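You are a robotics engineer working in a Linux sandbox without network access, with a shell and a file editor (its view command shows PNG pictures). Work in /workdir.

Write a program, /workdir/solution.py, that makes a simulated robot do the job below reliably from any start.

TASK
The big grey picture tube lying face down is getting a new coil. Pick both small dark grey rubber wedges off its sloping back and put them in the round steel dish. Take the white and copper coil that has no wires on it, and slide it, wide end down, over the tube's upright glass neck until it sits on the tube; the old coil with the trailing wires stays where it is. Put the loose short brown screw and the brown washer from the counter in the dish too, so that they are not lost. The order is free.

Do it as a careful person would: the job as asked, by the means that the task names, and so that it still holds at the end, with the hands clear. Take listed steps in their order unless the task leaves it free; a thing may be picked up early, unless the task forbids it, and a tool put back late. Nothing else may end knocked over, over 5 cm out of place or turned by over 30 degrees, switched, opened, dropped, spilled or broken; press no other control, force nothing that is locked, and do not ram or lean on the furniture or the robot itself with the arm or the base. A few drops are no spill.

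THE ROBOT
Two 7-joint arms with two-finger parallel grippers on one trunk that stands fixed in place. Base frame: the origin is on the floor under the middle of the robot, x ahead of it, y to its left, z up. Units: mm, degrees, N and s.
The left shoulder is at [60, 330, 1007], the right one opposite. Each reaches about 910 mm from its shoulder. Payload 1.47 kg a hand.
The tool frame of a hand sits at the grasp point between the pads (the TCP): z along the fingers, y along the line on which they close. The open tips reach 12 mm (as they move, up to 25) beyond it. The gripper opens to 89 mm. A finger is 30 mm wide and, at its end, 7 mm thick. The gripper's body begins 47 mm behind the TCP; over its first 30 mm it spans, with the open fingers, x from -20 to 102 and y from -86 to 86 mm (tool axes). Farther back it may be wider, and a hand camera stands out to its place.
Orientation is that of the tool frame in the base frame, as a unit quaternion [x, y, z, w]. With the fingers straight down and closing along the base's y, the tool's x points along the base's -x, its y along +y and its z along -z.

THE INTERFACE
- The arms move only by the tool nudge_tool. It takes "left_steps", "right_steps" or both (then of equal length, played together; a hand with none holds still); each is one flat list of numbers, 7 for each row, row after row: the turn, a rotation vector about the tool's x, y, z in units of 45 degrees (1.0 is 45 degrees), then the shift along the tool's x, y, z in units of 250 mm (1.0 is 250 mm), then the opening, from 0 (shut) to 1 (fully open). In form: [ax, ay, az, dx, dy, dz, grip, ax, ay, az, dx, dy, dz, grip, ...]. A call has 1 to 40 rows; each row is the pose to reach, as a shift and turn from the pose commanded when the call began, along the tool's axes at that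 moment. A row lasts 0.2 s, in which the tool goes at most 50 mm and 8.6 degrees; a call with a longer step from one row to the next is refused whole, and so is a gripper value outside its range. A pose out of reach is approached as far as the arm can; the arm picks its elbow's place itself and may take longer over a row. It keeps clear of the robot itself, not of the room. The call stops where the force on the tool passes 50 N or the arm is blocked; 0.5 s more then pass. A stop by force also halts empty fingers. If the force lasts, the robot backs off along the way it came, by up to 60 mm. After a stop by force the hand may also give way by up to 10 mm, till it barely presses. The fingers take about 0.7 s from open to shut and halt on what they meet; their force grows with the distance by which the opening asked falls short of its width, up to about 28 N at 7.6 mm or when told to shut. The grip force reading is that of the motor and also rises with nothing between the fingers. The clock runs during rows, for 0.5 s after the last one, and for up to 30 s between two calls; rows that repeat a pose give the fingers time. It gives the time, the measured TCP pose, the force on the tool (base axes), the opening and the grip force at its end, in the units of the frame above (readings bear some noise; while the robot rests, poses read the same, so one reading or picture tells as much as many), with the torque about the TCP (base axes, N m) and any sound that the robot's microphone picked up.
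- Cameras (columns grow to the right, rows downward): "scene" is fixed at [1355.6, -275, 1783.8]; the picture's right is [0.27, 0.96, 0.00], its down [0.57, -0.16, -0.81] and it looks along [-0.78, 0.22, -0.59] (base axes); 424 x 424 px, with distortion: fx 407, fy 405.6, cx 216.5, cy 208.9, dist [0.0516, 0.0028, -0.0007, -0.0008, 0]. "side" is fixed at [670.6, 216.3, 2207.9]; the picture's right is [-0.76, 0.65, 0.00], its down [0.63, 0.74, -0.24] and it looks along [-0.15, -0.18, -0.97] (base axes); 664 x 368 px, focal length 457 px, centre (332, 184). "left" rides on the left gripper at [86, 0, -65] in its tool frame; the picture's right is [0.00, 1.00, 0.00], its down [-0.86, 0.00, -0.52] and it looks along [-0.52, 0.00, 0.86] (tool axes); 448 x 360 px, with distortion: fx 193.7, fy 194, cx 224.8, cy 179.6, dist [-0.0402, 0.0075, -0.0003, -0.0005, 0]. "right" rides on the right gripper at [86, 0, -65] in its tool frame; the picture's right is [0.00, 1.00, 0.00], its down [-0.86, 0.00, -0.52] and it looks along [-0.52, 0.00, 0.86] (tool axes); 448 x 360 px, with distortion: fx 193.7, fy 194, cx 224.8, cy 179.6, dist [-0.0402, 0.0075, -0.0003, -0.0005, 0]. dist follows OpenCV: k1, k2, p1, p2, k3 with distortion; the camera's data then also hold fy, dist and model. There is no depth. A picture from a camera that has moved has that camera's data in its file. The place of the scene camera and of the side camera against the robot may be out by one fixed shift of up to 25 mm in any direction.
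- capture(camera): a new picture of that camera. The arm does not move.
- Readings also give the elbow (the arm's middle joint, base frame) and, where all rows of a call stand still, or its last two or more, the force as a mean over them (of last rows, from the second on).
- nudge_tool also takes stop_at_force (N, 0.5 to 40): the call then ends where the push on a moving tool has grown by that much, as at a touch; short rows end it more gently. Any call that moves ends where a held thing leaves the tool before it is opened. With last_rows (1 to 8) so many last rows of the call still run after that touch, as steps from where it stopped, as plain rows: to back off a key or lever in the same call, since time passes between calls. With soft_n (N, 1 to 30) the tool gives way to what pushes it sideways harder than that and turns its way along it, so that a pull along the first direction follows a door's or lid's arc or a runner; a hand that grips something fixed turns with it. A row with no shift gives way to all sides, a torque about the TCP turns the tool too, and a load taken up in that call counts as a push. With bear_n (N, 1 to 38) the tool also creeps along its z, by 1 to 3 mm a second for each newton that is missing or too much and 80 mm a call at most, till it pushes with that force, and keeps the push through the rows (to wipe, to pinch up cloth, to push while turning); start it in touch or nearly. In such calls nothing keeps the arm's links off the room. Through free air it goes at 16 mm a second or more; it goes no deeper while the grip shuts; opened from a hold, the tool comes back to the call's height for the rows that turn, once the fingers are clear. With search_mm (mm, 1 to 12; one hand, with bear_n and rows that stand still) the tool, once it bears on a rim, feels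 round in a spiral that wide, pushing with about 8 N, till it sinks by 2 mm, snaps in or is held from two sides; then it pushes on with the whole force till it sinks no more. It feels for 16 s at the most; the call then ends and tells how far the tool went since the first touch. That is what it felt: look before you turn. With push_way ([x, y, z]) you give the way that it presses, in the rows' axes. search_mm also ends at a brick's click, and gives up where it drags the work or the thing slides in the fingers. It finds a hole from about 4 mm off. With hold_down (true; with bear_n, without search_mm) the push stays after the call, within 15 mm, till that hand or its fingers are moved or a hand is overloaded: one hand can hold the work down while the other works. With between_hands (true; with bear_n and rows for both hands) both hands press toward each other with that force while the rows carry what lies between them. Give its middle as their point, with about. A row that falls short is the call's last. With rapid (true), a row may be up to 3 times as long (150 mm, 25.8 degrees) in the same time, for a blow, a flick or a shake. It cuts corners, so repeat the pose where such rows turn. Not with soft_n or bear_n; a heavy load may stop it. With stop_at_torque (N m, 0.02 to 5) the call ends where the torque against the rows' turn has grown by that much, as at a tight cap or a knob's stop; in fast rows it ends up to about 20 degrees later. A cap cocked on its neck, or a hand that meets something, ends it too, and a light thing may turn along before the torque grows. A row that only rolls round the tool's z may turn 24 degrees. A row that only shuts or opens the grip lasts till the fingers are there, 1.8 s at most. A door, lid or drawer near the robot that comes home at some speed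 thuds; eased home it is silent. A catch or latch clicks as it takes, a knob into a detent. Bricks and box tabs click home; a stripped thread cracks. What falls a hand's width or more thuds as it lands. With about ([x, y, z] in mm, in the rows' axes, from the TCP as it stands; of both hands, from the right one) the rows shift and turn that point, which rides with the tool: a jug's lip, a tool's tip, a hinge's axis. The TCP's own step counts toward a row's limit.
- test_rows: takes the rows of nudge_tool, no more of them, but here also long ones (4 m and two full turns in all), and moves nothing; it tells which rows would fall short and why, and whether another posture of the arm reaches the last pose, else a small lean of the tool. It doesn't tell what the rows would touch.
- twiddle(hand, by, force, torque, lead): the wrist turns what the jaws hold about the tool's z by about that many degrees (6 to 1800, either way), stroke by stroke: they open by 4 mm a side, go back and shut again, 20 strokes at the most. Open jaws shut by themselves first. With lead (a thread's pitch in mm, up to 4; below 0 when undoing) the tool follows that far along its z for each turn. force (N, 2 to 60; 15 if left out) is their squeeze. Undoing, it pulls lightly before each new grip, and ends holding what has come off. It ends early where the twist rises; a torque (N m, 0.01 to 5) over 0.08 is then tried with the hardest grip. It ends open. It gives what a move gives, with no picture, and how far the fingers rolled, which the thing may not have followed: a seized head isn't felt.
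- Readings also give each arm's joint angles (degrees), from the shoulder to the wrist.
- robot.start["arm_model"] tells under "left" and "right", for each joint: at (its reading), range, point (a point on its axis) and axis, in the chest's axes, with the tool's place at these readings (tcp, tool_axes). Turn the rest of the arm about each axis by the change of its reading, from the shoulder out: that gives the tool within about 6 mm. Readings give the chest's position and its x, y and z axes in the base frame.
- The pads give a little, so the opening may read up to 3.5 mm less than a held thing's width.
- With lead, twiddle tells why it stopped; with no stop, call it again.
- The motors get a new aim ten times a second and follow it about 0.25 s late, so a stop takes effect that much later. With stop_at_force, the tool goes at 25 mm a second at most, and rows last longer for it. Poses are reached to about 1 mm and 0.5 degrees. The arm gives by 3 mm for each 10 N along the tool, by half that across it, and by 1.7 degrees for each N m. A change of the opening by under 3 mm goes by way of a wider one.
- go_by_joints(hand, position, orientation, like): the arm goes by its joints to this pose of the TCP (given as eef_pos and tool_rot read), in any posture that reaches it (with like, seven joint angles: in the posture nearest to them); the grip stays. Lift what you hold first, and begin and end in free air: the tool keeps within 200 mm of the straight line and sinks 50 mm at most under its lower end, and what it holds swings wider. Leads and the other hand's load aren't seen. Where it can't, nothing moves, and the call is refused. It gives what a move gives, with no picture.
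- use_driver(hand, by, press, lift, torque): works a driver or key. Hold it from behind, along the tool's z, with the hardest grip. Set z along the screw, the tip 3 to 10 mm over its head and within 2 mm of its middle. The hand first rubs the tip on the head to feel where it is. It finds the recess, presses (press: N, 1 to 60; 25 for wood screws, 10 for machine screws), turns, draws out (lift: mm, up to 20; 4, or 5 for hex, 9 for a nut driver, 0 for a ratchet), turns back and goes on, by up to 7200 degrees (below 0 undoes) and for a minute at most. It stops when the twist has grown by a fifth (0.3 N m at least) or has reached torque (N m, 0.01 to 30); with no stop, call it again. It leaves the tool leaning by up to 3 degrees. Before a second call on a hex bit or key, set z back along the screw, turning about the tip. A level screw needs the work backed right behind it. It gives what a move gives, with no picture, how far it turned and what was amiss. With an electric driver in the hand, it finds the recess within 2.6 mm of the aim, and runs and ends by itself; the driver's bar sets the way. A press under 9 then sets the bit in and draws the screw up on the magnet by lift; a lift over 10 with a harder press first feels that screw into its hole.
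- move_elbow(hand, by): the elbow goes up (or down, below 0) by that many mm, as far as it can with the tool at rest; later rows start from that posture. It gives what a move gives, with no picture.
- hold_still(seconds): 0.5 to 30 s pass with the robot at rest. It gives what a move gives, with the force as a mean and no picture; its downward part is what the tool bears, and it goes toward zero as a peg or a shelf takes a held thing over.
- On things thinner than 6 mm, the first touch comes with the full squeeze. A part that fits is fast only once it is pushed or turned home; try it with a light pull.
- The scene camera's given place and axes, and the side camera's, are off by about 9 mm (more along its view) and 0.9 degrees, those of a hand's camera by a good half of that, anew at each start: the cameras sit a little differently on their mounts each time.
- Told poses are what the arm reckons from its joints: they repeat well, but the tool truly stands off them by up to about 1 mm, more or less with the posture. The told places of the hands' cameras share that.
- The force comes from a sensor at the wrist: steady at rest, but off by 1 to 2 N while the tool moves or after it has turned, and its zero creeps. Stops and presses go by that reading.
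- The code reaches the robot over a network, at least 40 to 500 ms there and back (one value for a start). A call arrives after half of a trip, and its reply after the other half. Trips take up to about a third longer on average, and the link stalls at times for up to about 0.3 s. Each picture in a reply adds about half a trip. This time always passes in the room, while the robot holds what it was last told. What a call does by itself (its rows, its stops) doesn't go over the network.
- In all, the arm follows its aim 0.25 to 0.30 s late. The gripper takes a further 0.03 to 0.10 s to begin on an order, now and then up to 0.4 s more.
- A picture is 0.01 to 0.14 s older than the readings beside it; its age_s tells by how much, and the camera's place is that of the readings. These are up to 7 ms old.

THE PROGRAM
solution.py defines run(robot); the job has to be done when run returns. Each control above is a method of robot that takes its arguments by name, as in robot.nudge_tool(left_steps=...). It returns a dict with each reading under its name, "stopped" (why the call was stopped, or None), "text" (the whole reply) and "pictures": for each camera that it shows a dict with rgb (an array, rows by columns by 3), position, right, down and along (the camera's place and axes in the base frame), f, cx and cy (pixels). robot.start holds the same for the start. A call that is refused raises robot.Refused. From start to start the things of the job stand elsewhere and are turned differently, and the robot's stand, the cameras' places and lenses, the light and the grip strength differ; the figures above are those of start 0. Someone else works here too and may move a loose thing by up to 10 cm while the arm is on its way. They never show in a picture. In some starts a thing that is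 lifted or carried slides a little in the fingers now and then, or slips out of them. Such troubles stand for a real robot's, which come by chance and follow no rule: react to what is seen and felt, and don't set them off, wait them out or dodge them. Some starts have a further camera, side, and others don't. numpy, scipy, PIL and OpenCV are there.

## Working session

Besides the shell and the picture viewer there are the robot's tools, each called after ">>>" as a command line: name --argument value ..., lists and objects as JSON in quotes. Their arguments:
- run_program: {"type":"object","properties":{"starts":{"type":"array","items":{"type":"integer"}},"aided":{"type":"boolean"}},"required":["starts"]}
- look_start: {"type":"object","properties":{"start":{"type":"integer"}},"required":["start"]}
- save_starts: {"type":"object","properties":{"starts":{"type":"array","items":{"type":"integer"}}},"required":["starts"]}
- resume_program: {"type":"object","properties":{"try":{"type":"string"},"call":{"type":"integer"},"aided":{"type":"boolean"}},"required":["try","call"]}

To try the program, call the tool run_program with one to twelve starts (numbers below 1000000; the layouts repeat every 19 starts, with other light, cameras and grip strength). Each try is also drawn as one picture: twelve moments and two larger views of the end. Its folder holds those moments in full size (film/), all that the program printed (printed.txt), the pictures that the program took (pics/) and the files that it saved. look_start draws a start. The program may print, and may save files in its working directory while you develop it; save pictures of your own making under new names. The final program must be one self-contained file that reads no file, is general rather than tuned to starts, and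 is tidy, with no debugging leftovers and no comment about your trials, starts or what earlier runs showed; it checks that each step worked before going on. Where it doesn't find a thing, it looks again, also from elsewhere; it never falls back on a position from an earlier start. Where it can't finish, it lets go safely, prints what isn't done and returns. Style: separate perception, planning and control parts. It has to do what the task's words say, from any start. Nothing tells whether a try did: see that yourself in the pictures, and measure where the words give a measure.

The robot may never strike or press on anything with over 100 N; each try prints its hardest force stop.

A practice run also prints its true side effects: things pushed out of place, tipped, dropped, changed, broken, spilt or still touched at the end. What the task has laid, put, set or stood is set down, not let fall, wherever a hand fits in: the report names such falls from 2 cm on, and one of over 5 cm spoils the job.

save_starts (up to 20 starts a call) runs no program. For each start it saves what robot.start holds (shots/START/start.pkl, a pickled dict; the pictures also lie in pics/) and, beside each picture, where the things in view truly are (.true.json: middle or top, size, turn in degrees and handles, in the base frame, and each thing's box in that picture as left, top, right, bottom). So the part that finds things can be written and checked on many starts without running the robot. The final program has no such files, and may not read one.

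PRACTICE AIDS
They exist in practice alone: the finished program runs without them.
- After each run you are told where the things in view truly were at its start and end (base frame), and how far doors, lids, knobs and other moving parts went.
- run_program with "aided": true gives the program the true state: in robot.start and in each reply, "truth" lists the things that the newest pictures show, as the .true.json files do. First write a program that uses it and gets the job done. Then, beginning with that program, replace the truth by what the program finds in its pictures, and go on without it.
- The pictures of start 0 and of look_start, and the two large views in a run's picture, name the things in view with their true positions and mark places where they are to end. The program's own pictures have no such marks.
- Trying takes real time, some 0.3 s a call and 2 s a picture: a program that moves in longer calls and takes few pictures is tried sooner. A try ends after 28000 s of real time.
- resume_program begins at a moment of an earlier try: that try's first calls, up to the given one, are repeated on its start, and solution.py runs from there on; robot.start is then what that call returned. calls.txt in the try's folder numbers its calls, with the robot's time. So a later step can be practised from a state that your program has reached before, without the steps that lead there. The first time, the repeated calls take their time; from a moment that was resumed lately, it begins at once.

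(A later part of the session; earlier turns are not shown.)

```bash
cd /workdir && cat src/d_things.py
```

```text
DISH_GRID = Grid.around((0, 0), 66, 1.0)  # about the dish's middle


@dataclass
class Thing:
    kind: str             # "brass" (the screw or the washer), "wedge" or "coil"
    foot: np.ndarray      # the middle of its underside
    azimuth: float = 0.0  # of a wedge, from the thick end to the thin one
    slope: float = 0.0    # of a wedge, upward in that direction
    score: float = 0.0


@dataclass
class Scene:
    """What stands where on the counter; rasters are on grid and count from the counter up."""
    grid: Grid
    counter: float
    neck: np.ndarray = None   # its tip
    tube: np.ndarray = None   # raster of the tube's back
    clutter: np.ndarray = None  # raster of what is no part of the job
    extent: np.ndarray = None  # mask of the counter
    dish: np.ndarray = None   # the middle of its foot
    things: list = field(default_factory=list)  # loose things of the job outside the dish
    stored: dict = field(default_factory=lambda: {kind: [] for kind in AREA_SEEN})  # the area of each thing in the dish
    contents: dict = field(default_factory=dict)  # where they lie, as masks on DISH_GRID
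    drops: list = field(default_factory=list)  # kind and place of each thing that left a hand
    fitted: list = field(default_factory=list)  # the coil, once it sits on the tube

    def ground(self, grid):
        """The height of the tube's back or of the counter under each cell of a grid."""
        cells = ((grid.xy - self.grid.low) / self.grid.cell).astype(np.float32)
        return self.counter + cv2.remap(self.tube, cells[..., 1], cells[..., 0], cv2.INTER_LINEAR)

    def is_open(self, places):
        """Whether small things at some places would lie in reach, and in no dish, coil or clutter."""
        cells = self.grid.index(places)
        free = self.extent[cells] & (self.clutter[cells] < 30) & within_reach(places)
        for foot in [self.dish] + [coil.foot for coil in self.of_kind("coil") + self.fitted]:
            free &= np.linalg.norm(places[..., :2] - foot[:2], axis=-1) > DISH_RADIUS
        return free

    def solids(self):
        """The corners of the big things that may hide a small one: the tube, the dish and the coil."""
        ring = np.array([heading(azimuth) for azimuth in range(0, 360, 15)])
        back = self.grid.points(self.counter + self.tube)[(self.tube > 0) & (self.tube < 150)][::7]
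        outlines = [(self.dish, ((64, 0), (DISH_RADIUS + 2, DISH_RIM)))]
        outlines += [(coil.foot, ((COIL_RADIUS, 17), (57, 95))) for coil in self.of_kind("coil")]
        return [back] + [np.vstack([foot + radius * ring + height * UP for radius, height in outline])
                         for foot, outline in outlines]

    def of_kind(self, kind):
        return [thing for thing in self.things if thing.kind == kind]


def find_tube(views, grid, counter):
    """The tip of the neck and the raster of the tube's back, or None."""
    light, _, yellow = mosaic(views, grid.points(counter + 50.0)).transpose(2, 0, 1)
    dark = ((light < -0.3) & (yellow < -0.1)).astype(np.uint8)
    dark = cv2.morphologyEx(dark, cv2.MORPH_CLOSE, disc(18 / grid.cell))
    dark = cv2.morphologyEx(dark, cv2.MORPH_OPEN, disc(90 / grid.cell))
    for cells in blobs(dark, grid)[:2]:
        middle, size, angle = cv2.minAreaRect(cells.astype(np.float32))
        tip, _ = fit_round(views, NECK_TIP, at_height(middle, counter + NECK_HEIGHT), 45, 7.5, 1.0)
        tip, score = fit_round(views, NECK_TIP, tip, 4, 6, 0.5)
        if score > 0.55:
            along = np.abs((grid.xy - tip[:2]) @ heading(angle + 90 * (size[1] > size[0]))[:2])
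            across = np.sqrt(np.maximum(grid.distance_from(tip) ** 2 - along ** 2, 0.0))
            back = np.interp(grid.distance_from(tip), *TUBE_PROFILE)
            back = np.minimum(back, np.interp(across, (140, 200), (NECK_HEIGHT, 85)))
            inside = (along < TUBE_SIZE[0] / 2) & (across < TUBE_SIZE[1] / 2)
            return at_height(tip, (tip[2] + counter + NECK_HEIGHT) / 2), np.float32(back * inside)
    return None


def find_coil(views, scene, near, reach):
    """The upright coil on the counter: a collar's ring, over copper where the sides are in view."""
    grid, z = Grid.around(near, reach + COIL_RADIUS, 2.0), scene.counter + COIL_TOP
    allowed = (grid.distance_from(near) < reach) & (scene.ground(grid) == scene.counter) & within_reach(grid.xy)
    if len(views) > 1:
        light, red, _ = mosaic(views, grid.points(scene.counter + 30.0)).transpose(2, 0, 1)
        allowed &= blur((red > 0.2) & (light < -0.2), 35 / grid.cell) > 0.02
    top, _ = peak(match_round(views, COLLAR, grid, z) * allowed, grid)
    top, score = fit_round(views, COLLAR, at_height(top, z), 4, 0, 0.7)
    trace("coil", top, score)
    return [Thing("coil", at_height(top, scene.counter), score=score)] if score > 0.42 and allowed.any() else []


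def find_fitted_coil(views, scene):
    """The coil, if its collar rings the neck at the depth at which it sits on the tube."""
    top, score = fit_round(views, COLLAR, scene.neck - SEATED_DEPTH * UP, 6, 6, 0.8)
    trace("fitted", top - scene.neck, score)
    return [Thing("coil", top - COIL_TOP * UP, score=score)] if score > 0.3 else []


def find_dish(views, scene, near, reach):
    """The middle of the dish's foot, or None."""
    grid = Grid.around(near, reach + DISH_RADIUS + 10, 2.5)
    allowed = (grid.distance_from(near) < reach) & (scene.ground(grid) == scene.counter)
    for coil in scene.of_kind("coil"):
        allowed &= grid.distance_from(coil.foot) > COIL_RADIUS + 40
    scores = (match_round(views, DISH_RIM_EDGE, grid, scene.counter + DISH_RIM, 0.65) +
              match_round(views, DISH_FLOOR_EDGE, grid, scene.counter + DISH_FLOOR - 2, 0.65))
    middle, score = peak(scores * allowed, grid)
    trace("dish", middle, score)
    return at_height(middle, scene.counter) if score > 0.33 else None


def dark_spots(views, scene, near, reach):
    """Small dark things that lie by themselves on the counter, plainest first.

    Gives each one's foot, length, width and azimuth, and whether it is brown.
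    """
    grid = Grid.around(near, reach + 45, 1.5)
    solids = scene.solids()
    tones = mosaic([view.past(solids) for view in views], grid.points(scene.counter + 3.0))
    hidden = np.isnan(tones[..., 0])
    light, red, yellow = np.nan_to_num(tones).transpose(2, 0, 1)
    blue = blur(light - yellow - 0.5 * hidden, 1.0)
    around = cv2.morphologyEx(blue, cv2.MORPH_CLOSE, disc(18 / grid.cell))
    dark = ndimage.binary_fill_holes((around - blue > 0.5) & ~hidden).astype(np.uint8)
    counter = (light > -0.9) & (np.abs(red) < 0.1) & (np.abs(yellow) < 0.25)
    spots = []
    for cells in blobs(cv2.morphologyEx(dark, cv2.MORPH_OPEN, disc(3)), grid):
        middle, (_, size, angle) = cells.mean(0), cv2.minAreaRect(cells.astype(np.float32))
        if not (170 < len(cells) * grid.cell ** 2 < 1400 and apart(middle, near) < reach
                and scene.is_open(middle) and scene.tube[scene.grid.index(middle)] == 0):
            continue
        distance, edge = grid.distance_from(middle), max(max(size) / 2 + 6, 22)
        inside, outside = distance < 9, (distance > edge) & (distance < edge + 10)
        brown = np.mean((yellow + red)[inside]) - np.median((yellow + red)[outside])
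        trace("spot", middle, len(cells) * grid.cell ** 2, np.array(size), brown, counter[outside].mean())
        spots.append((counter[outside].mean(), at_height(middle, scene.counter), max(size), min(size),
                      angle + 90 * (size[1] > size[0]), brown > 0.27))
    return [spot[1:] for spot in sorted(spots, key=lambda spot: -spot[0]) if spot[0] > 0.5]


def find_brass(views, scene, near, reach):
    """The screw and the washer: small, dark and brown."""
    return [Thing("brass", foot) for foot, length, _, _, brown in dark_spots(views, scene, near, reach)
            if brown and length < 40]


def wedge_kernels(azimuth, cell):
    """Templates about the middle of a wedge's pale band: the band's edges, and the outline."""
    way = np.exp(1j * np.radians(azimuth))
    at = offsets(WEDGE_LENGTH, cell) / way
    along, across = at.real, np.abs(at.imag)

    def line(distance, span):
        weights = np.exp(-0.5 * (distance / max(0.7 * cell, 1.0)) ** 2) * span
        return weights / weights.sum()

    within, beyond = across < 8, (across > 13) & (across < 22)
    band = sum(sense * (line(along + 3.5 * sense, within) - 0.7 * line(along + 3.5 * sense, beyond))
               for sense in (-1, 1)) * way / 2
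    thick_end = -WEDGE_BAND - WEDGE_LENGTH / 2
    sides = line(across - WEDGE_WIDTH / 2, (along > thick_end) & (along < 6))
    return band, (0.3 * line(along - thick_end, within) - 0.7 * sides) * way ** 2


def match_wedge(views, grid, z, azimuths):
    """For each cell, how well a wedge's band would lie there, and at which azimuth."""
    signed, either, _ = edge_field(views, grid, z)
    scores = []
    for azimuth in azimuths:
        band, outline = wedge_kernels(azimuth, grid.cell)
        scores.append(np.sqrt(np.maximum(correlate(signed, band), 0) *
                              np.maximum(correlate(either, outline), 0)))
    return np.max(scores, axis=0), np.asarray(azimuths)[np.argmax(scores, axis=0)]


def has_wedge_colours(tones, grid, middle, azimuth):
    """A wedge's band is paler and yellower than its body, which is plain and darker than the counter."""
    at = (grid.xy - middle[:2]) @ [1, 1j] / np.exp(1j * np.radians(azimuth))
    band, body = (tones[(np.abs(at.real - along) < length / 2) & (np.abs(at.imag) < 6)]
                  for along, length in ((WEDGE_BAND, 5), (-5, 16)))
    if not len(band) or not len(body):
        return False
    paler, _, yellower = np.median(band, axis=0) - np.median(body, axis=0)
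    low, level, high = np.percentile(body[:, 0], (25, 50, 75))
    return 0.25 < paler < 1.0 and yellower > 0.07 and high - low < 0.32 and level < -0.5


def fit_wedge(views, scene, band, azimuth):
    """A wedge's place and direction, given roughly where its band lies."""
    grid, fits = Grid.around(band, WEDGE_LENGTH + 6, 1.0), []
    ground = scene.ground(grid)
    for rise in (-5.0, -2.5, 0.0, 2.5, 5.0) if len(views) > 1 else (0.0,):
        scores, azimuths = match_wedge(views, grid, ground + WEDGE_BAND_HEIGHT + rise,
                                       azimuth + np.arange(-12.0, 13.0, 3.0))
        place, score = peak(scores * (grid.distance_from(band) < 7), grid)
        fits.append((score - 0.004 * abs(rise), azimuths[grid.index(place)], place))
    score, azimuth, band = max(fits, key=lambda fit: fit[0])
    way = heading(azimuth)[:2]
    middle = band - WEDGE_BAND * way
    low, level, high = (ground[grid.index(middle + k * way)] for k in (-15, 0, 15))
    return Thing("wedge", at_height(middle, level), wrapped(azimuth),
                 float(np.degrees(np.arctan2(high - low, 30.0))), score)


def find_wedges(views, scene, near, reach):
    """Wedges on the tube's back or on the counter, best first."""
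    grid = Grid.around(near, reach + WEDGE_LENGTH, 1.7)
    z = scene.ground(grid) + WEDGE_BAND_HEIGHT
    scores, azimuths = match_wedge(views, grid, z, np.arange(0.0, 360.0, 12.0))
    scores *= (grid.distance_from(near) < reach) & scene.is_open(grid.xy)
    tones, found = mosaic(views, grid.points(z)), []
    for _ in range(24):
        band, score = peak(scores, grid)
        if score < 0.25:
            break
        wedge = fit_wedge(views, scene, band, azimuths[grid.index(band)])
        is_wedge = wedge.score > 0.42 and has_wedge_colours(tones, grid, wedge.foot, wedge.azimuth)
        trace("wedge", wedge.foot, wedge.azimuth, wedge.score) if is_wedge else None
        found += [wedge] * bool(is_wedge)
        scores[grid.distance_from(band) < (WEDGE_WIDTH if is_wedge else 12)] = 0.0
    found.sort(key=lambda wedge: -wedge.score)
    return found + [wedge for wedge in find_tumbled_wedges(views, scene, near, reach)
                    if all(apart(wedge.foot, other.foot) > 25 for other in found)]


def find_tumbled_wedges(views, scene, near, reach):
    """Wedges that show no band: dark bars of a wedge's size, close to where one was dropped."""
    places = [place for kind, place in scene.drops if kind == "wedge"]
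    return [Thing("wedge", foot, azimuth) for foot, length, width, azimuth, brown
            in (dark_spots(views, scene, near, reach) if places else [])
            if not brown and 32 < length < 54 and width < 30
            and min(apart(foot, place) for place in places) < 250]


FINDERS = {"wedge": find_wedges, "brass": find_brass, "coil": find_coil}


def dish_contents(view, dish):
    """Masks of the rubber and of the brass in the dish: what departs from its smooth floor."""
    tones, seen = view.sample(DISH_GRID.points(DISH_FLOOR + 2.0) + dish)
    tones, (x, y) = blur(tones, 1.2), DISH_GRID.xy.transpose(2, 0, 1) / 54.0
    floor = seen & (np.hypot(x, y) < 1.0)
    basis = np.dstack([x ** i * y ** j for i in range(4) for j in range(4 - i)])
    bare = floor & (tones[..., 0] > cv2.morphologyEx(tones[..., 0], cv2.MORPH_CLOSE, disc(16)) - 0.1)
    for _ in range(5):
        smooth = basis @ np.linalg.lstsq(basis[bare], tones[bare], rcond=None)[0]
        lighter, redder, yellower = (tones - smooth).transpose(2, 0, 1)
        departure = np.maximum(-lighter, 1.3 * np.abs(yellower))
        bare = floor & (cv2.dilate(np.uint8(departure > 0.12), disc(2)) == 0)

    def solid(mask):
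        mask = cv2.morphologyEx(np.uint8(mask & floor), cv2.MORPH_OPEN, disc(1))
        mask = ndimage.binary_fill_holes(cv2.morphologyEx(mask, cv2.MORPH_CLOSE, disc(3)))
        return cv2.morphologyEx(np.uint8(mask), cv2.MORPH_OPEN, disc(6))

    brass = solid(yellower + redder > 0.18)
    rubber = cv2.morphologyEx(np.uint8(departure > 0.17), cv2.MORPH_CLOSE, disc(4)) > 0
    return {"wedge": solid(rubber & (cv2.dilate(brass, disc(4)) == 0)) > 0, "brass": brass > 0}


def edge_heights(views, grid, counter):
    """For each cell, the height at which the views' edges agree best, and how well they do."""
    levels, agreement = np.arange(0.0, 250.0, 5.0), []
    for level in levels:
        steps, weights = map(np.array, zip(*(steps_seen(view, grid, counter + level) for view in views)))
        steps, count = steps * (weights > 0), (weights > 0).sum(0)
        pairs = np.abs(steps.sum(0)) ** 2 - (np.abs(steps) ** 2).sum(0)
        agreement.append(blur(pairs / np.maximum(count * (count - 1), 6), 2.0))
    return levels[np.argmax(agreement, axis=0)], np.max(agreement, axis=0)


def covered_cells(views, grid, counter):
    """Where hardly a view shows the plain counter; joints and scratches are too thin to count."""
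    plain, count = 0, 0
    for view in views:
        tones, seen = view.sample(grid.points(counter))
        light, red, yellow = blur(tones, 1.0).transpose(2, 0, 1)
        smooth = blur(np.abs(steps_seen(view, grid, counter)[0]), 2.0) < 0.4
        plain += seen & smooth & (light > -0.6) & (np.abs(red) < 0.06) & (np.abs(yellow) < 0.1)
        count += seen
    return plain < 0.3 * count


def map_counter(views, scene):
    """Fill in how far the counter goes and how high the clutter on it stands."""
    grid = scene.grid
    height, agreement = edge_heights(views, grid, scene.counter)
    known = scene.tube > 0
    for foot in [scene.dish] + [coil.foot for coil in scene.of_kind("coil")]:
        known |= grid.distance_from(foot) < DISH_RADIUS
    sure = [cells for cells in blobs(agreement > 0.33, grid) if len(cells) > 120]
    cells = np.int32((np.concatenate(sure + [grid.xy[known]]) - grid.low)[:, ::-1] / grid.cell)
    scene.extent = cv2.fillConvexPoly(np.zeros(grid.shape, np.uint8), cv2.convexHull(cells), 1) > 0
    covered = covered_cells(views, grid, scene.counter) & scene.extent
    covered &= ndimage.distance_transform_edt(~known) * grid.cell > 35
    covered = cv2.morphologyEx(np.uint8(covered), cv2.MORPH_OPEN, disc(24 / grid.cell))
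    height = cv2.medianBlur(np.uint8(height * (agreement > 0.24) * covered), 5)
    height = cv2.dilate(height, disc(12 / grid.cell)) * covered
    labels, _ = ndimage.label(height)
    scene.clutter = np.float32(height * (np.bincount(labels.ravel())[labels] * grid.cell ** 2 > 900))
```

```bash
cd /workdir && cat src/e_plan.py
```

```text
# ======================================================================================
# Planning
# ======================================================================================

UPPER_ARM, FOREARM, WRIST_BACK, WRIST_ASIDE = 298.0, 351.0, 247.0, 76.0
GRASP_OPENING = {"brass": 46.0, "wedge": 42.0, "coil": 73.0}
RELEASE_GAP = {"brass": 9.0, "wedge": 9.0, "coil": 18.0}
CARRY_GAP = {"brass": 12.0, "wedge": 18.0, "coil": 20.0}
# The tool's tilt, how far the fingers' rear corner stands behind the thing, and the cost.
BRASS_GRASPS = ((0, 15, 0.0), (6, 6, 0.5), (12, 4, 1.0), (20, 3, 1.7), (30, 2, 2.5), (0, 4, 1.5), (0, 26, 1.5))


def other_hand(hand):
    return HANDS[1 - HANDS.index(hand)]


def balls(x, y, z, radius):
    """Spheres (x, y, z, radius) that fill a box, rounding off its edges."""
    lines = [np.linspace(low + radius, high - radius, int(np.ceil((high - low) / radius / 1.3)) - 1)
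             if high - low > 2.7 * radius else [(low + high) / 2] for low, high in (x, y, z)]
    return np.array([(*centre, radius) for centre in itertools.product(*lines)])


HAND_BALLS = np.vstack([balls((-38, 42), (-53, 53), (-150, -47), 22),
                        balls((-68, -30), (-22, 22), (-122, -73), 13),
                        balls((40, 102), (-22, 22), (-130, -60), 14),
                        [(0, 0, -z, 48) for z in (175, 210, 247)]])
NO_LOAD = np.zeros((0, 4))


def finger_balls(opening):
    half, tip = opening / 2, tip_reach(opening)
    one = np.vstack([balls((-15, 15), (half, half + 8), (tip - 16, tip), 4),
                     balls((-15, 15), (half, half + 14), (tip - 42, tip - 12), 7),
                     balls((-16, 16), (half + 2, half + 36), (-66, tip - 40), 13)])
    return np.vstack([one, one * [1, -1, 1, 1]])


def arm_balls(hand, pose):
    """Spheres for wrist and forearm with the elbow up, and how much reach the arm has to spare."""
    shoulder, along = SHOULDERS[hand], pose.R[:, 2]
    flange = pose.p - WRIST_BACK * along
    outward = heading(azimuth_of(flange - shoulder))
    aside = unit(outward - (outward @ along) * along)
    wrist = flange - WRIST_ASIDE * aside
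    span, line = np.linalg.norm(wrist - shoulder), unit(wrist - shoulder)
    foot = (span ** 2 + UPPER_ARM ** 2 - FOREARM ** 2) / (2 * span)
    rise = np.sqrt(max(UPPER_ARM ** 2 - foot ** 2, 0.0))
    elbow = shoulder + foot * line + rise * unit(UP - line[2] * line)
    centres = [*np.linspace(wrist, elbow, 7), *(wrist + k * np.cross(along, aside) for k in (-50, 50))]
    return np.column_stack([centres, np.full(len(centres), 55.0)]), UPPER_ARM + FOREARM - span


class Obstacles:
    """Distances to everything on the counter, but for one thing that is to be taken."""

    LEVELS = np.arange(0.0, NECK_HEIGHT + 7.0, 7.0)

    def __init__(self, scene, without=None):
        self.grid, self.counter = scene.grid, scene.counter
        heights = np.maximum(scene.tube, scene.clutter)
        solids = [(scene.dish, (0, 60, 62, 75, 76), (DISH_FLOOR, DISH_FLOOR, DISH_RIM, DISH_RIM, 0))]
        for thing in scene.things + scene.fitted:
            if thing is not without:
                solids.append((thing.foot, *self._outline(thing, thing.foot[2] - scene.counter)))
        for middle, radii, tops in solids:
            heights = np.maximum(heights, np.interp(self.grid.distance_from(middle), radii, tops))
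        cells = [cv2.distanceTransform(np.uint8(heights < level - 3.5), cv2.DIST_L2, 5) for level in self.LEVELS]
        self.aside = self.grid.cell * np.minimum(np.dstack(cells), 1000.0)
        self.inland = self.grid.cell * ndimage.distance_transform_edt(scene.extent)

    @staticmethod
    def _outline(thing, foot):
        if thing.kind == "coil":
            tops = foot + np.array([COIL_TOP, COIL_TOP, 95, 30, 20])
            return (0, 25, 57, 70, COIL_RADIUS, COIL_RADIUS + 1), (*tops, 0)
        radius = WEDGE_LENGTH / 2 if thing.kind == "wedge" else 13.0
        return (radius, radius + 1), (foot + 20, 0)

    def gap(self, spheres, over=-np.inf):
        """The least distance from any of some spheres to an obstacle that stands over a height."""
        above = np.maximum(spheres[:, 2:3] - self.counter - self.LEVELS, 0.0)
        distances = np.hypot(self.aside[self.grid.index(spheres)], above)
        distances = distances[:, self.counter + self.LEVELS > over].min(1, initial=1000.0)
        return float(np.min(distances - spheres[:, 3]))

    def room(self, hand, pose, fingers, load=NO_LOAD, touching=False):
        """The gaps that the fingers (with their load) and the rest of the arm have, and spare reach.

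        Fingers that are touching down need no gap from what they stand on.
        """
        arm, spare = arm_balls(hand, pose)
        R = pose.R

        def placed(spheres):
            return np.column_stack([pose.p + spheres[:, :3] @ R.T, spheres[:, 3]])

        fingers = placed(np.vstack([fingers, load]))
        return (self.gap(fingers, fingers[:, 2].min() + 8.0 if touching else -np.inf),
                self.gap(np.vstack([placed(HAND_BALLS), arm])), spare)


@dataclass(frozen=True)
class Approach:
    """A way to bring a hand down on something: from far by near, then along way into contact."""
    hand: str
    contact: Pose
    way: np.ndarray
    opening: float
    cost: float = 0.0
    stand_off: float = 36.0

    def shifted(self, by):
        return replace(self, contact=self.contact.shifted(by))

    @property
    def near(self):
        return self.contact.shifted(-self.stand_off * self.way)

    @property
    def far(self):
        return self.near.shifted(-90.0 * self.contact.R[:, 2])


@dataclass(frozen=True)
class Hold:
    """A thing in a hand."""
    hand: str
    kind: str
    foot: np.ndarray  # the middle of its underside, in the tool frame
    tilt: float       # the tool's tilt at which it is level
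    turned: float     # its azimuth less the tool's
    width: float

    @classmethod
    def of(cls, hand, thing, pose, width):
        turned = wrapped(thing.azimuth - pose.azimuth)
        return cls(hand, thing.kind, (thing.foot - pose.p) @ pose.R,
                   pose.tilt - thing.slope * np.cos(np.radians(turned)), turned, width)

    def balls(self):
        """Spheres for the thing, in the tool frame."""
        level = np.array({
            "brass": [(0, 0, 12, 13)],
            "wedge": [(*(along * heading(self.turned) + 9 * UP), 10) for along in (-14, 0, 14)],
            "coil": [(*(60 * heading(a) + 21 * UP), 23) for a in range(0, 360, 30)] + [(0, 0, 60, 58)],
        }[self.kind])
        return np.column_stack([self.foot + level[:, :3] @ tool_axes(0.0, self.tilt), level[:, 3]])


def cheapest(approaches, obstacles):
    """The approach that is in reach and clear at the least cost, tight spots counted in; or None."""
    best = None
    for approach in sorted(approaches, key=lambda a: a.cost):
        if best and approach.cost >= best.cost:
            break
        fingers, risk = finger_balls(approach.opening), 0.0
        for pose in (approach.contact, approach.near, approach.far):
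            finger_gap, arm_gap, spare = obstacles.room(approach.hand, pose, fingers,
                                                        touching=pose is approach.contact)
            ease = min(finger_gap / 6.0, arm_gap / 20.0, (spare - 4.0) / 25.0, 1.0)
            risk = max(risk, 4.0 * (1 - ease) ** 2 if ease > 0.1 else np.inf)
            if np.isinf(risk):
                break
        if approach.cost + risk < (best.cost if best else np.inf):
            best = replace(approach, cost=approach.cost + risk)
    return best


def azimuths_for(hand, place, widest, step):
    """Azimuths round the arm's own direction to a place, each with a cost for its twist."""
    toward = azimuth_of(place - SHOULDERS[hand])
    return [(toward + twist, 0.6 * (twist / widest) ** 2)
            for twist in np.arange(-widest, widest + 1, step) if abs(toward + twist) < 175]


def grasps(hand, thing):
    """The ways to put a hand's open fingers either side of a thing, down on what lies under them."""
    opening = GRASP_OPENING[thing.kind]

    def approach(azimuth, tilt, corner, cost, way=None):
        pose = Pose(corner, azimuth, tilt)
        pose = pose.shifted(-pose.R @ (-15.0, 0.0, tip_reach(opening)))
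        return Approach(hand, pose, pose.R[:, 2] if way is None else way, opening, cost)

    if thing.kind == "coil":
        return [approach(azimuth, tilt, thing.foot + COIL_BOARD * UP + 1.5 * heading(azimuth),
                         cost + abs(tilt - 60) / 8, -UP)
                for azimuth, cost in azimuths_for(hand, thing.foot, 36, 12) for tilt in (55, 60, 65)]
    if thing.kind == "brass":
        return [approach(azimuth, tilt, thing.foot - behind * heading(azimuth), cost + extra)
                for azimuth, cost in azimuths_for(hand, thing.foot, 135, 15)
                for tilt, behind, extra in BRASS_GRASPS]
    found, toward = [], azimuth_of(thing.foot - SHOULDERS[hand])
    for sense, behind in ((1, 13.0), (-1, 8.0)):
        azimuth, slope = wrapped(thing.azimuth + 90 * (1 - sense)), sense * thing.slope
        corner = thing.foot - behind * (heading(azimuth) + np.tan(np.radians(slope)) * UP)
        found += [approach(azimuth, slope + lean, corner,
                           abs(lean - 20) / 20 + abs(azimuth - toward) / 90 + (sense < 0))
                  for lean in (0, 10, 20, 28, 36, 42) if abs(azimuth - toward) < 135]
    return found


def plan_lifts(thing, pose, scene):
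    """Routes that lift a gripped thing, to be tried in turn until it comes loose.

    Small things go up to over the dish's rim. Wedges stick to the tube, and are peeled off by
    tipping them about one end.
    """
    rise = 25.0 if thing.kind == "coil" else max(scene.counter + DISH_RIM + 12 - thing.foot[2], 25.0)
    lifted = pose.shifted(rise * UP)
    if thing.kind != "wedge" or scene.tube[scene.grid.index(thing.foot)] == 0:
        return [[lifted]] * 2
    to_end = WEDGE_LENGTH / 2 * (heading(thing.azimuth) + np.tan(np.radians(thing.slope)) * UP)
    to_end *= np.sign(to_end @ heading(pose.azimuth))
    return [[pose.tipped(thing.foot - np.sign(angle) * to_end, angle).shifted(6.0 * UP), lifted]
            for angle in (12.0, -12.0, 20.0)]


def set_downs(hold, spot, widest=36, step=12):
    """The ways to set a held thing down with its foot on a spot."""
    leans = {"coil": (0,), "brass": (0, -12, 12, 24), "wedge": (0, -10, -20, 10, 20)}[hold.kind]
    opening, found = hold.width + RELEASE_GAP[hold.kind], []
    for (azimuth, cost), lean in itertools.product(azimuths_for(hold.hand, spot, widest, step), leans):
        pose = Pose(spot, azimuth, hold.tilt + lean)
        pose = pose.shifted(-pose.R @ hold.foot)
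        pose = pose.shifted(max(spot[2] + tip_drop(opening, pose.tilt) - pose.p[2], 0.0) * UP)
        found.append(Approach(hold.hand, pose, -UP, opening, cost + abs(lean) / 20,
                              25.0 if hold.kind == "coil" else 40.0))
    return found


def plan_storing(hold, scene, obstacles):
    """Set a thing on the dish's floor: off the middle, to leave room, and beside what lies there."""
    taken = np.any([DISH_GRID.distance_from((0, 0)) > 64, *scene.contents.values()], axis=0)
    free, found = ndimage.distance_transform_edt(~taken), []
    along = (-12, 0, 12) if hold.kind == "wedge" else (-3, 3)
    for offset in [r * heading(a) for r in (16, 26) for a in range(0, 360, 30)] + [np.zeros(3)]:
        for approach in set_downs(hold, scene.dish + offset + DISH_FLOOR * UP, 60, 30):
            pose, half = approach.contact, approach.opening / 2 + 7
            tips = np.array([(x, y, tip_reach(approach.opening))
                             for x in (-15, 0, 15) for y in (-half, half)]) @ pose.R.T + pose.p - scene.dish
            if np.hypot(tips[:, 0], tips[:, 1]).max() > DISH_ROOM:
                continue
            own = offset + np.outer(along, heading(pose.azimuth + hold.turned))
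            gap = min(free[DISH_GRID.index(own)].min() - 10, free[DISH_GRID.index(tips)].min(), 6.0)
            cost = approach.cost + (6.0 - gap) / 4 - np.linalg.norm(offset) / 26
            found.append(replace(approach, cost=cost))
    return cheapest(found, obstacles)


def plan_close_look(scene, place, turned):
    """An approach from whose far pose an empty hand looks down on a place, turned by about an angle."""
    spot = at_height(place, scene.counter + scene.tube[scene.grid.index(place)] + 40.0)
    views = [Approach(hand, Pose(spot, azimuth + turned, tilt), -UP, 30.0, cost + tilt / 20, 48.0)
             for hand in HANDS for azimuth, cost in azimuths_for(hand, spot, 45, 15) for tilt in (0, 20)]
    return cheapest(views, Obstacles(scene))


def plan_seating(hold, scene, obstacles):
    """Bring the coil over the neck; its contact pose has the coil's foot just over the neck's tip."""
    over = [replace(approach, stand_off=0.0) for approach in set_downs(hold, scene.neck + 22 * UP)]
    return cheapest(over, obstacles)


def plan_standing(hold, scene, obstacles, taker, near):
    """Set a thing on a free spot of the counter, near a place, from which a given hand can take it."""
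    grid, radius = scene.grid, COIL_RADIUS if hold.kind == "coil" else 45.0
    free = np.minimum(obstacles.aside[..., 1], obstacles.inland)
    reach = np.maximum(*(grid.distance_from(SHOULDERS[hand]) for hand in (hold.hand, taker)))
    costs = (np.maximum(radius + 35 - free, 0) / 20 + np.maximum(reach, 550) / 200
             + grid.distance_from(near) / 600)
    costs, best = np.where(free > radius + 8, costs, np.inf), None
    for _ in range(40):
        cell = np.unravel_index(np.argmin(costs), costs.shape)
        if np.isinf(costs[cell]) or (best and costs[cell] > best.cost):
            break
        spot = at_height(grid.place(cell), scene.counter)
        put = cheapest(set_downs(hold, spot), obstacles)
        take = put and cheapest(grasps(taker, Thing(hold.kind, spot, put.contact.azimuth + hold.turned)),
                                obstacles)
        if take and (best is None or put.cost + take.cost + costs[cell] < best.cost):
            best = replace(put, cost=put.cost + take.cost + costs[cell])
        costs[grid.distance_from(spot) < 25] = np.inf
    return best


def plan_delivery(hold, scene, obstacles):
    return (plan_seating if hold.kind == "coil" else plan_storing)(hold, scene, obstacles)


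def plan_taking(thing, scene, tried=()):
    """The best grasp, by a hand that can also deliver the thing if there is one; or None.

    Grasps like those that were tried in vain count as dearer.
    """
    obstacles, options = Obstacles(scene, thing), []
    for hand in HANDS:
        fresh = [replace(grasp, cost=grasp.cost + sum(
            0.7 for old in tried if old.hand == hand and old.contact.steps_to(grasp.contact, 60, 8) < 1))
            for grasp in grasps(hand, thing)]
        grasp = cheapest(fresh, obstacles)
        if grasp:
            hold = Hold.of(hand, thing, grasp.contact, GRASP_OPENING[thing.kind] - 19)
            delivery = plan_delivery(hold, scene, obstacles)
            options.append((grasp.cost + (delivery.cost if delivery else 20.0), grasp))
    return min(options, key=lambda option: option[0])[1] if options else None


def plan_route(hand, start, goal, obstacles, opening):
    """The shortest clear way of an empty hand among straight, arched and drawn-in ones; or None."""
    fingers = finger_balls(opening)

    def ease(pose):
        finger_gap, arm_gap, spare = obstacles.room(hand, pose, fingers)
        return np.array([min(finger_gap, arm_gap), spare])

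    def via(share, rise, draw, turned):
        p = start.toward(goal, share).p
        p = at_height(p, max(start.p[2], goal.p[2]) + rise) - draw * heading(azimuth_of(p - SHOULDERS[hand]))
        return replace(start.toward(goal, turned), p=p)

    routes = [[]]
    for rise, draw in itertools.product((-100, 0, 50, 100, 170), (0, 70, 150, 250)):
        routes += [[via(share, rise, draw, share)] for share in (0.0, 0.3, 0.5, 0.7, 1.0)]
        routes += [[via(a, rise, draw, 0.0), via(b, rise, draw, 1.0)] for a, b in ((0, 1), (0.2, 0.8))]
    routes = [[start, *vias, goal] for vias in routes
              if all(pose.p[2] >= min(start.p[2], goal.p[2]) for pose in vias)]
    routes.sort(key=length_of)
    ends = ease(start), ease(goal)
    for wanted in ((45.0, 20.0), (25.0, 8.0), (10.0, 4.0)):
        def passable(pose):
            least = [end - 2.0 + 0.25 * np.linalg.norm(pose.p - at.p) * np.array([1.0, 0.0])
                     for end, at in zip(ends, (start, goal))]
            return np.all(ease(pose) >= np.min([wanted, *least], axis=0))

        for route in routes:
            if all(passable(pose) for pose in spaced(route, 20, 6)):
                return route[1:]
    return None


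def length_of(route):
    return np.linalg.norm(np.diff([pose.p for pose in route], axis=0), axis=1).sum()


def plan_carry(hold, start, goal, obstacles):
    """A short way that keeps a load low over what lies under it, and over the counter; or None."""
    fingers, load = finger_balls(hold.width), hold.balls()

    def ease(pose):
        return np.array(obstacles.room(hold.hand, pose, fingers, load))

    wanted = CARRY_GAP[hold.kind], np.clip(min(ease(start)[1], ease(goal)[1]) - 1.0, 12.0, 30.0)

    def lowest_clear(pose):
        low, high = min(start.p[2], goal.p[2]) - 4.0, obstacles.counter + 560.0
        while high - low > 4.0:
            middle = (low + high) / 2
            clear = np.all(ease(replace(pose, p=at_height(pose.p, middle)))[:2] >= wanted)
            low, high = (low, middle) if clear else (middle, high)
        return high

    shares = np.linspace(0, 1, 2 + int(start.steps_to(goal, 15, 6)))
    span, aside = apart(start.p, goal.p), heading(azimuth_of(goal.p - start.p) + 90)
    best, least = None, np.inf
    for bend in (0.0, 0.15, -0.15, 0.3, -0.3):
        track = [start.toward(goal, s).shifted(4 * s * (1 - s) * bend * span * aside) for s in shares]
        z = np.array([lowest_clear(pose) for pose in track])
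        z = np.max(z - 3.0 * span * np.abs(shares[:, None] - shares), axis=1)
        z = np.minimum(np.maximum.accumulate(np.maximum(z, start.p[2] * (shares == 0))),
                       np.maximum.accumulate(np.maximum(z, goal.p[2] * (shares == 1))[::-1])[::-1])
        route = [start, *(replace(pose, p=at_height(pose.p, h)) for pose, h in zip(track, z)), goal]
        places = np.array([pose.p for pose in track])
        cost = length_of(route) + 10 * np.maximum(40 - obstacles.inland[obstacles.grid.index(places)], 0).mean()
        if cost < least and all(ease(pose)[2] > 3.0 for pose in route):
            best, least = route[1:], cost
    return best
```

```bash
cd /workdir && cat src/f_arm.py && sed -n 1,230p src/g_job.py
```

```text
# ======================================================================================
# Control
# ======================================================================================

ELBOW_UP = [0.0, -46.0, 0.0, 114.0, 0.0, 68.0, 0.0]
HELD_WIDTH = {"wedge": (8.0, 25.0), "brass": (3.0, 31.0), "coil": (33.0, 67.0)}


class Setback(Exception):
    """A step did not work as planned."""


class Replan(Setback):
    """A step has to be planned anew, on what has just been seen."""


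class Slip(Setback):
    """A thing has left the fingers."""

    def __init__(self, kind, place):
        super().__init__(f"the {NAMES[kind]} slipped out of the fingers")
        self.drop = kind, place


class Arm:
    """One arm with its gripper and camera. Every move is checked and raises Setback if it fails."""

    def __init__(self, robot, hand):
        self.robot, self.hand, self.reply = robot, hand, robot.start
        self.asked_opening = FULL_OPENING
        self.mount, self.tint = np.zeros(6), np.ones(3)
        self.hold = None
        self.way_out = []  # poses that lead from among the things back to free air

    def read(self, name):
        return np.asarray(self.reply[f"{self.hand}_{name}"], float)

    @property
    def opening(self):
        return float(self.read("opening"))

    @property
    def pose(self):
        _, across, along = Rotation.from_quat(self.read("tool_rot")).as_matrix().T
        ahead = unit(np.cross(UP, across))
        return Pose(self.read("eef_pos"), azimuth_of(ahead), np.degrees(np.arctan2(along @ ahead, -along[2])))

    def look(self):
        view = View(self.hand, self.robot.capture(camera=self.hand)["pictures"][self.hand], self.opening)
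        view.set_mount(self.mount)
        view.set_tint(self.tint)
        return view

    def unfold(self, pose):
        """Go to a pose in the elbow-up posture that the planning assumes."""
        self.reply = self.robot.go_by_joints(hand=self.hand, position=pose.p.tolist(), like=ELBOW_UP,
                                             orientation=Rotation.from_matrix(pose.R).as_quat().tolist())
        self._arrive(pose, self.reply["stopped"])

    def reaches(self, poses):
        return not any("fall short" in key for key in self.robot.test_rows(**self._steps(poses)))

    def glide(self, route, step=40.0, flowing=False):
        """Go through some poses in free air, easing into each, or flowing through to the last."""
        route = [self.pose, *route]
        legs = [route] if flowing else zip(route, route[1:])
        stopped = self._nudge([pose for leg in legs for pose in spaced(leg, step, 7.5, eased=True) + [leg[-1]]])
        self._arrive(route[-1], stopped)

    def feel(self, *route, force=4.0, step=3.0):
        """Go slowly through some poses; True if a touch or a pull ended the move."""
        stopped = self._nudge(spaced([self.pose, *route], step, 2.0) + [route[-1]], stop_at_force=force)
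        if stopped and ("force" in stopped or "blocked" in stopped):
            return True
        self._arrive(route[-1], stopped)
        return False

    def creep(self, goal):
        """Go slowly to a pose close to things, on a way on which nothing should be touched."""
        if all(self.feel(goal, force=6.0, step=10.0) for _ in range(2)):
            raise Setback("something is in the hand's way")

    def search(self, width, force):
        """Bear down and feel round in a spiral until the load sinks."""
        self._nudge([self.pose] * 3, bear_n=force, search_mm=width, push_way=(-UP @ self.pose.R).tolist())

    def grip(self, opening):
        self.asked_opening = opening
        self.reply = self.robot.nudge_tool(**{f"{self.hand}_steps": [0.0] * 6 + [opening / FULL_OPENING]})

    def release(self):
        hold, self.hold = self.hold, None
        self.grip(min(max(self.opening, hold.width) + RELEASE_GAP[hold.kind], FULL_OPENING))

    def _steps(self, poses):
        p, R = self.read("eef_pos"), Rotation.from_quat(self.read("tool_rot")).as_matrix()
        rows = [[*turn_between(R, pose.R) / (np.pi / 4), *(pose.p - p) @ R / 250.0,
                 self.asked_opening / FULL_OPENING] for pose in poses]
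        return {f"{self.hand}_steps": np.ravel(rows).tolist()}

    def _nudge(self, poses, **options):
        """Play rows; returns why they stopped, if they did."""
        for first in range(0, len(poses), 40):
            self.reply = self.robot.nudge_tool(**self._steps(poses[first:first + 40]), **options)
            stopped = self.reply["stopped"]
            trace("  ", self.hand[0], self.pose.p, round(self.pose.azimuth), round(self.pose.tilt), self.opening, self.read("force"), (stopped or "")[:90])
            if self.hold and ("left the tool" in (stopped or "")
                              or self.opening < HELD_WIDTH[self.hold.kind][0]):
                kind = self.hold.kind
                self.release()
                raise Slip(kind, self.pose.p)
            if stopped:
                return stopped
        return None

    def _arrive(self, goal, stopped):
        """Make up for a small lag at the end of a move, and check that the hand is there."""
        if not stopped and 1 < self.pose.steps_to(goal, 6.0, 3.0) < 5:
            stopped = self._nudge(spaced([self.pose, goal], 10.0, 3.0) + [goal] * 2)
        if stopped or self.pose.steps_to(goal, 6.0, 3.0) > 1:
            raise Setback(f"the {self.hand} hand did not arrive: {stopped or 'out of reach'}")


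def poses(*rows):
    return [Pose(np.array(row[:3], float), *row[3:]) for row in rows]


PARKED = dict(zip(HANDS, poses((360, 400, 1350, 0, 45), (360, -400, 1350, 0, 45))))
LOOKOUTS = [  # high over the counter; successive surveys take these sets in turn
    {"left": poses((400, 330, 1330, 0, 45), (480, 110, 1330, 35, 48),
                   (540, 300, 1330, 0, 25), (460, 480, 1330, -40, 55)),
     "right": poses((400, -330, 1330, 0, 45), (520, -110, 1320, -35, 42),
                    (620, -260, 1290, 5, 28), (470, -480, 1300, 45, 55))},
    {"left": poses((430, 220, 1330, 20, 48), (480, 40, 1320, -25, 40),
                   (560, 180, 1330, -5, 30), (520, 420, 1340, -15, 35)),
     "right": poses((430, -420, 1300, 15, 38), (580, -380, 1280, -10, 30),
                    (540, -130, 1300, 5, 25), (470, -160, 1320, 40, 48))}]
WORK_AREA = Grid((380, -750), (1100, 700), 3.0)
TIP_PLAY = {"wedge": 2.5, "brass": 0.0, "coil": 3.5}  # the tips advance as the fingers shut
PASSES, MOST_SETBACKS = 2, 4  # setbacks for each kind of thing in a pass


class Job:
    """The steps of the work, their order, and what to do when one fails."""

    def __init__(self, robot):
        self.arms = {hand: Arm(robot, hand) for hand in HANDS}
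        self.troubles = (Setback, robot.Refused)
        self.scene, self.surveys = None, 0
        self.grasps = []  # all that were tried

    # ---- looking ----

    def survey(self):
        """Look over the counter with both hands and find all that is still to be moved."""
        views = []
        for arm in self.arms.values():
            self.park(arm)
        for hand, arm in self.arms.items():
            arm.grip(0.0)
            for pose in LOOKOUTS[self.surveys % len(LOOKOUTS)][hand]:
                arm.glide([pose], 48.0)
                views.append(arm.look())
            arm.glide([PARKED[hand]], 48.0)
        self.surveys += 1
        scene = self.scene or self.set_up(views)
        middle, scene.things = (650.0, -100.0), []
        scene.fitted = find_fitted_coil(views, scene) if self.grasps else []
        scene.things = [] if scene.fitted else find_coil(views, scene, middle, 750)
        dish = find_dish(views, scene, middle, 480)
        if dish is None:
            raise Setback("the dish is not in sight")
        scene.dish = dish
        if self.scene is None:
            map_counter(views, scene)
            self.scene = scene
        self.note_lost(views, middle, 580)
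        trace("survey", [(t.kind, t.foot.round().tolist()) for t in scene.things], scene.stored)
        for place in [scene.dish] + [place for _, place in scene.drops[-2:]]:
            if any(self.lost(kind) for kind in AREA_SEEN):
                self.look_closely(place)

    def set_up(self, views):
        """Calibrate the cameras on the first views, and find the counter and the tube."""
        for view in views:
            view.set_mount(np.zeros(6))
        mounts, features = calibrate(views)
        counter = counter_height(features)
        for hand, arm in self.arms.items():
            own = [view for view in views if view.hand == hand]
            arm.mount, arm.tint = mounts[hand], counter_tint(own, WORK_AREA.points(counter))
            for view in own:
                view.set_tint(arm.tint)
        tube = find_tube(views, WORK_AREA, counter)
        if tube is None:
            raise Setback("the tube's neck is not in sight")
        trace("counter", counter, "neck", tube[0])
        return Scene(WORK_AREA, tube[0][2] - NECK_HEIGHT, *tube)

    def note_lost(self, views, near, reach):
        """Note the places of lost small things that some views show."""
        things = self.scene.things
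        for kind in filter(self.lost, AREA_SEEN):
            things += [seen for seen in FINDERS[kind](views, self.scene, near, reach)
                       if all(apart(seen.foot, thing.foot) > 15 for thing in things)][:self.lost(kind)]

    def look_closely(self, place):
        """Look for lost things at and round a place, from another side after each survey."""
        approach = plan_close_look(self.scene, place, (0.0, 50.0, -50.0)[self.surveys % 3])
        if approach:
            arm = self.arms[approach.hand]
            self.go_to(arm, approach)
            view = arm.look()
            if self.grasps and place is self.scene.dish:
                self.count_stored(view)
            self.note_lost([view], place, 200)

    def count_stored(self, view):
        """Count lost things as stored where the dish shows that much more of their kind."""
        scene = self.scene
        dish = find_dish([view], scene, scene.dish, 125)
        if dish is None:
            raise Setback("the dish is not where it was seen")
        scene.dish, scene.contents = dish, dish_contents(view, dish)
        for kind, mask in scene.contents.items():
            grown = mask.sum() - sum(scene.stored[kind])
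            count = min(int(grown / AREA_SEEN[kind] + 0.58), self.lost(kind))
            trace("count", kind, int(mask.sum()), int(grown), count)
            scene.stored[kind] += [float(grown / count) for _ in range(count)]

    def find_again(self, arm, thing):
        """Correct a thing's place from a close look; returns the shift, and whether it was moved."""
        others = [other for other in self.scene.of_kind(thing.kind) if other is not thing]
        found = [seen for seen in FINDERS[thing.kind]([arm.look()], self.scene, thing.foot, 125)
                 if all(apart(seen.foot, other.foot) > 12 for other in others)]
        if not found:
            raise Setback(f"the {NAMES[thing.kind]} is not where it was seen")
        seen = min(found, key=lambda seen: apart(seen.foot, thing.foot))
        shift, turned = seen.foot - thing.foot, wrapped(seen.azimuth - thing.azimuth)
        thing.foot, thing.azimuth, thing.slope = seen.foot, seen.azimuth, seen.slope
        return shift, np.linalg.norm(shift) > 7 or abs(turned) > 10

    def find_collar(self, arm, view):
        """Measure how the coil lies in the hand; returns the middle of its collar's top."""
        pose = arm.pose
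        expected = pose.p + pose.R @ arm.hold.foot + COIL_TOP * UP
        top, score = fit_round([view], COLLAR, expected, 12, 7.5, 0.5)
        trace("collar", top - expected, score)
        if score < 0.4:
            raise Setback("the coil's collar is not in sight between the fingers")
        arm.hold = replace(arm.hold, foot=(top - COIL_TOP * UP - pose.p) @ pose.R)
        return top

    # ---- getting about ----

    def travel(self, arm, goal):
        """Take an empty hand to a pose; from a tight spot it rises first."""
        obstacles = Obstacles(self.scene)
        for rise in (0.0, 60.0, 120.0):
            start = arm.pose.shifted(rise * UP)
            route = plan_route(arm.hand, start, goal, obstacles, arm.opening)
            if route:
                arm.glide([start] * (rise > 0) + route, 45.0)
                return
        raise Setback(f"the {arm.hand} hand has no clear way")

    def go_to(self, arm, approach):
        """Take an empty hand to the far pose of an approach, with the other one out of the way."""
        self.park(self.arms[other_hand(arm.hand)])
        arm.grip(approach.opening)
        self.travel(arm, approach.far)

    def carry(self, arm, goal):
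        route = plan_carry(arm.hold, arm.pose, goal, Obstacles(self.scene))
        if route is None:
            raise Setback(f"there is no clear way for the {NAMES[arm.hold.kind]}")
        arm.glide(route, 25.0, flowing=True)

    def back_out(self, arm):
        route, arm.way_out = arm.way_out, []
        if route:
            arm.glide(route, 20.0)

    def park(self, arm):
        self.back_out(arm)
        if self.scene is None:
            arm.glide([PARKED[arm.hand]])
        elif arm.pose.steps_to(PARKED[arm.hand], 10, 5) > 1:
            self.travel(arm, PARKED[arm.hand])

    def touch_down(self, arm, approach, early, late):
        """Go on from near until a touch, which has to come about where it is expected."""
        for _ in range(2):
            touched = arm.feel(approach.contact.shifted((late + 3) * approach.way))
            beyond = (arm.pose.p - approach.contact.p) @ approach.way
            trace("touch", touched, beyond)
            if beyond > -3.0:
                break
        if not touched:
            raise Setback("nothing was felt where a touch was expected")
        if not -early < beyond < late:
            raise Setback(f"the touch came {beyond:+.0f} mm from where it was expected")

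    # ---- taking ----

    def aim_at(self, thing):
        """Bring an open hand near a thing, looking again until it is where the grasp expects it."""
        for _ in range(4):
            grasp = plan_taking(thing, self.scene, self.grasps)
            if grasp is None:
                raise Setback(f"no hand can get at the {NAMES[thing.kind]}")
            arm = self.arms[grasp.hand]
            trace("grasp", thing.kind, grasp.hand, grasp.contact.p, grasp.contact.azimuth, grasp.contact.tilt, grasp.cost)
            self.go_to(arm, grasp)
            if not arm.reaches([grasp.near, grasp.contact]):
                self.grasps.append(grasp)
                continue
            shift, moved = self.find_again(arm, thing)
            if moved:
                continue
            grasp = grasp.shifted(shift)
            arm.way_out = [grasp.far]
            arm.creep(grasp.near)
            shift, moved = self.find_again(arm, thing)
            if not moved:
                return arm, grasp.shifted(shift)
            self.back_out(arm)
        raise Setback(f"the {NAMES[thing.kind]} does not stay in reach")

    def take(self, thing):
        arm, grasp = self.aim_at(thing)
        self.grasps.append(grasp)
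        arm.glide([grasp.near])
        arm.way_out = [grasp.near, grasp.far]
        self.touch_down(arm, grasp, early=8.0, late=10.0)
        play = -TIP_PLAY[thing.kind] * grasp.way
        if play.any():
            arm.glide([arm.pose.shifted(play)])
        arm.grip(0.0)
        least, most = HELD_WIDTH[thing.kind]
        trace("held", arm.opening)
        if not least < arm.opening < most:
            arm.grip(grasp.opening)
            raise Setback(f"the fingers did not close on the {NAMES[thing.kind]}")
        arm.hold = Hold.of(arm.hand, thing, grasp.contact.shifted(play), arm.opening)
        self.scene.things = [other for other in self.scene.things if other is not thing]
        if all(arm.feel(*lift, force=25.0) for lift in plan_lifts(thing, arm.pose, self.scene)):
            arm.hold = None
            arm.grip(grasp.opening)
            raise Setback(f"the {NAMES[thing.kind]} does not come loose")
        arm.way_out = []
```

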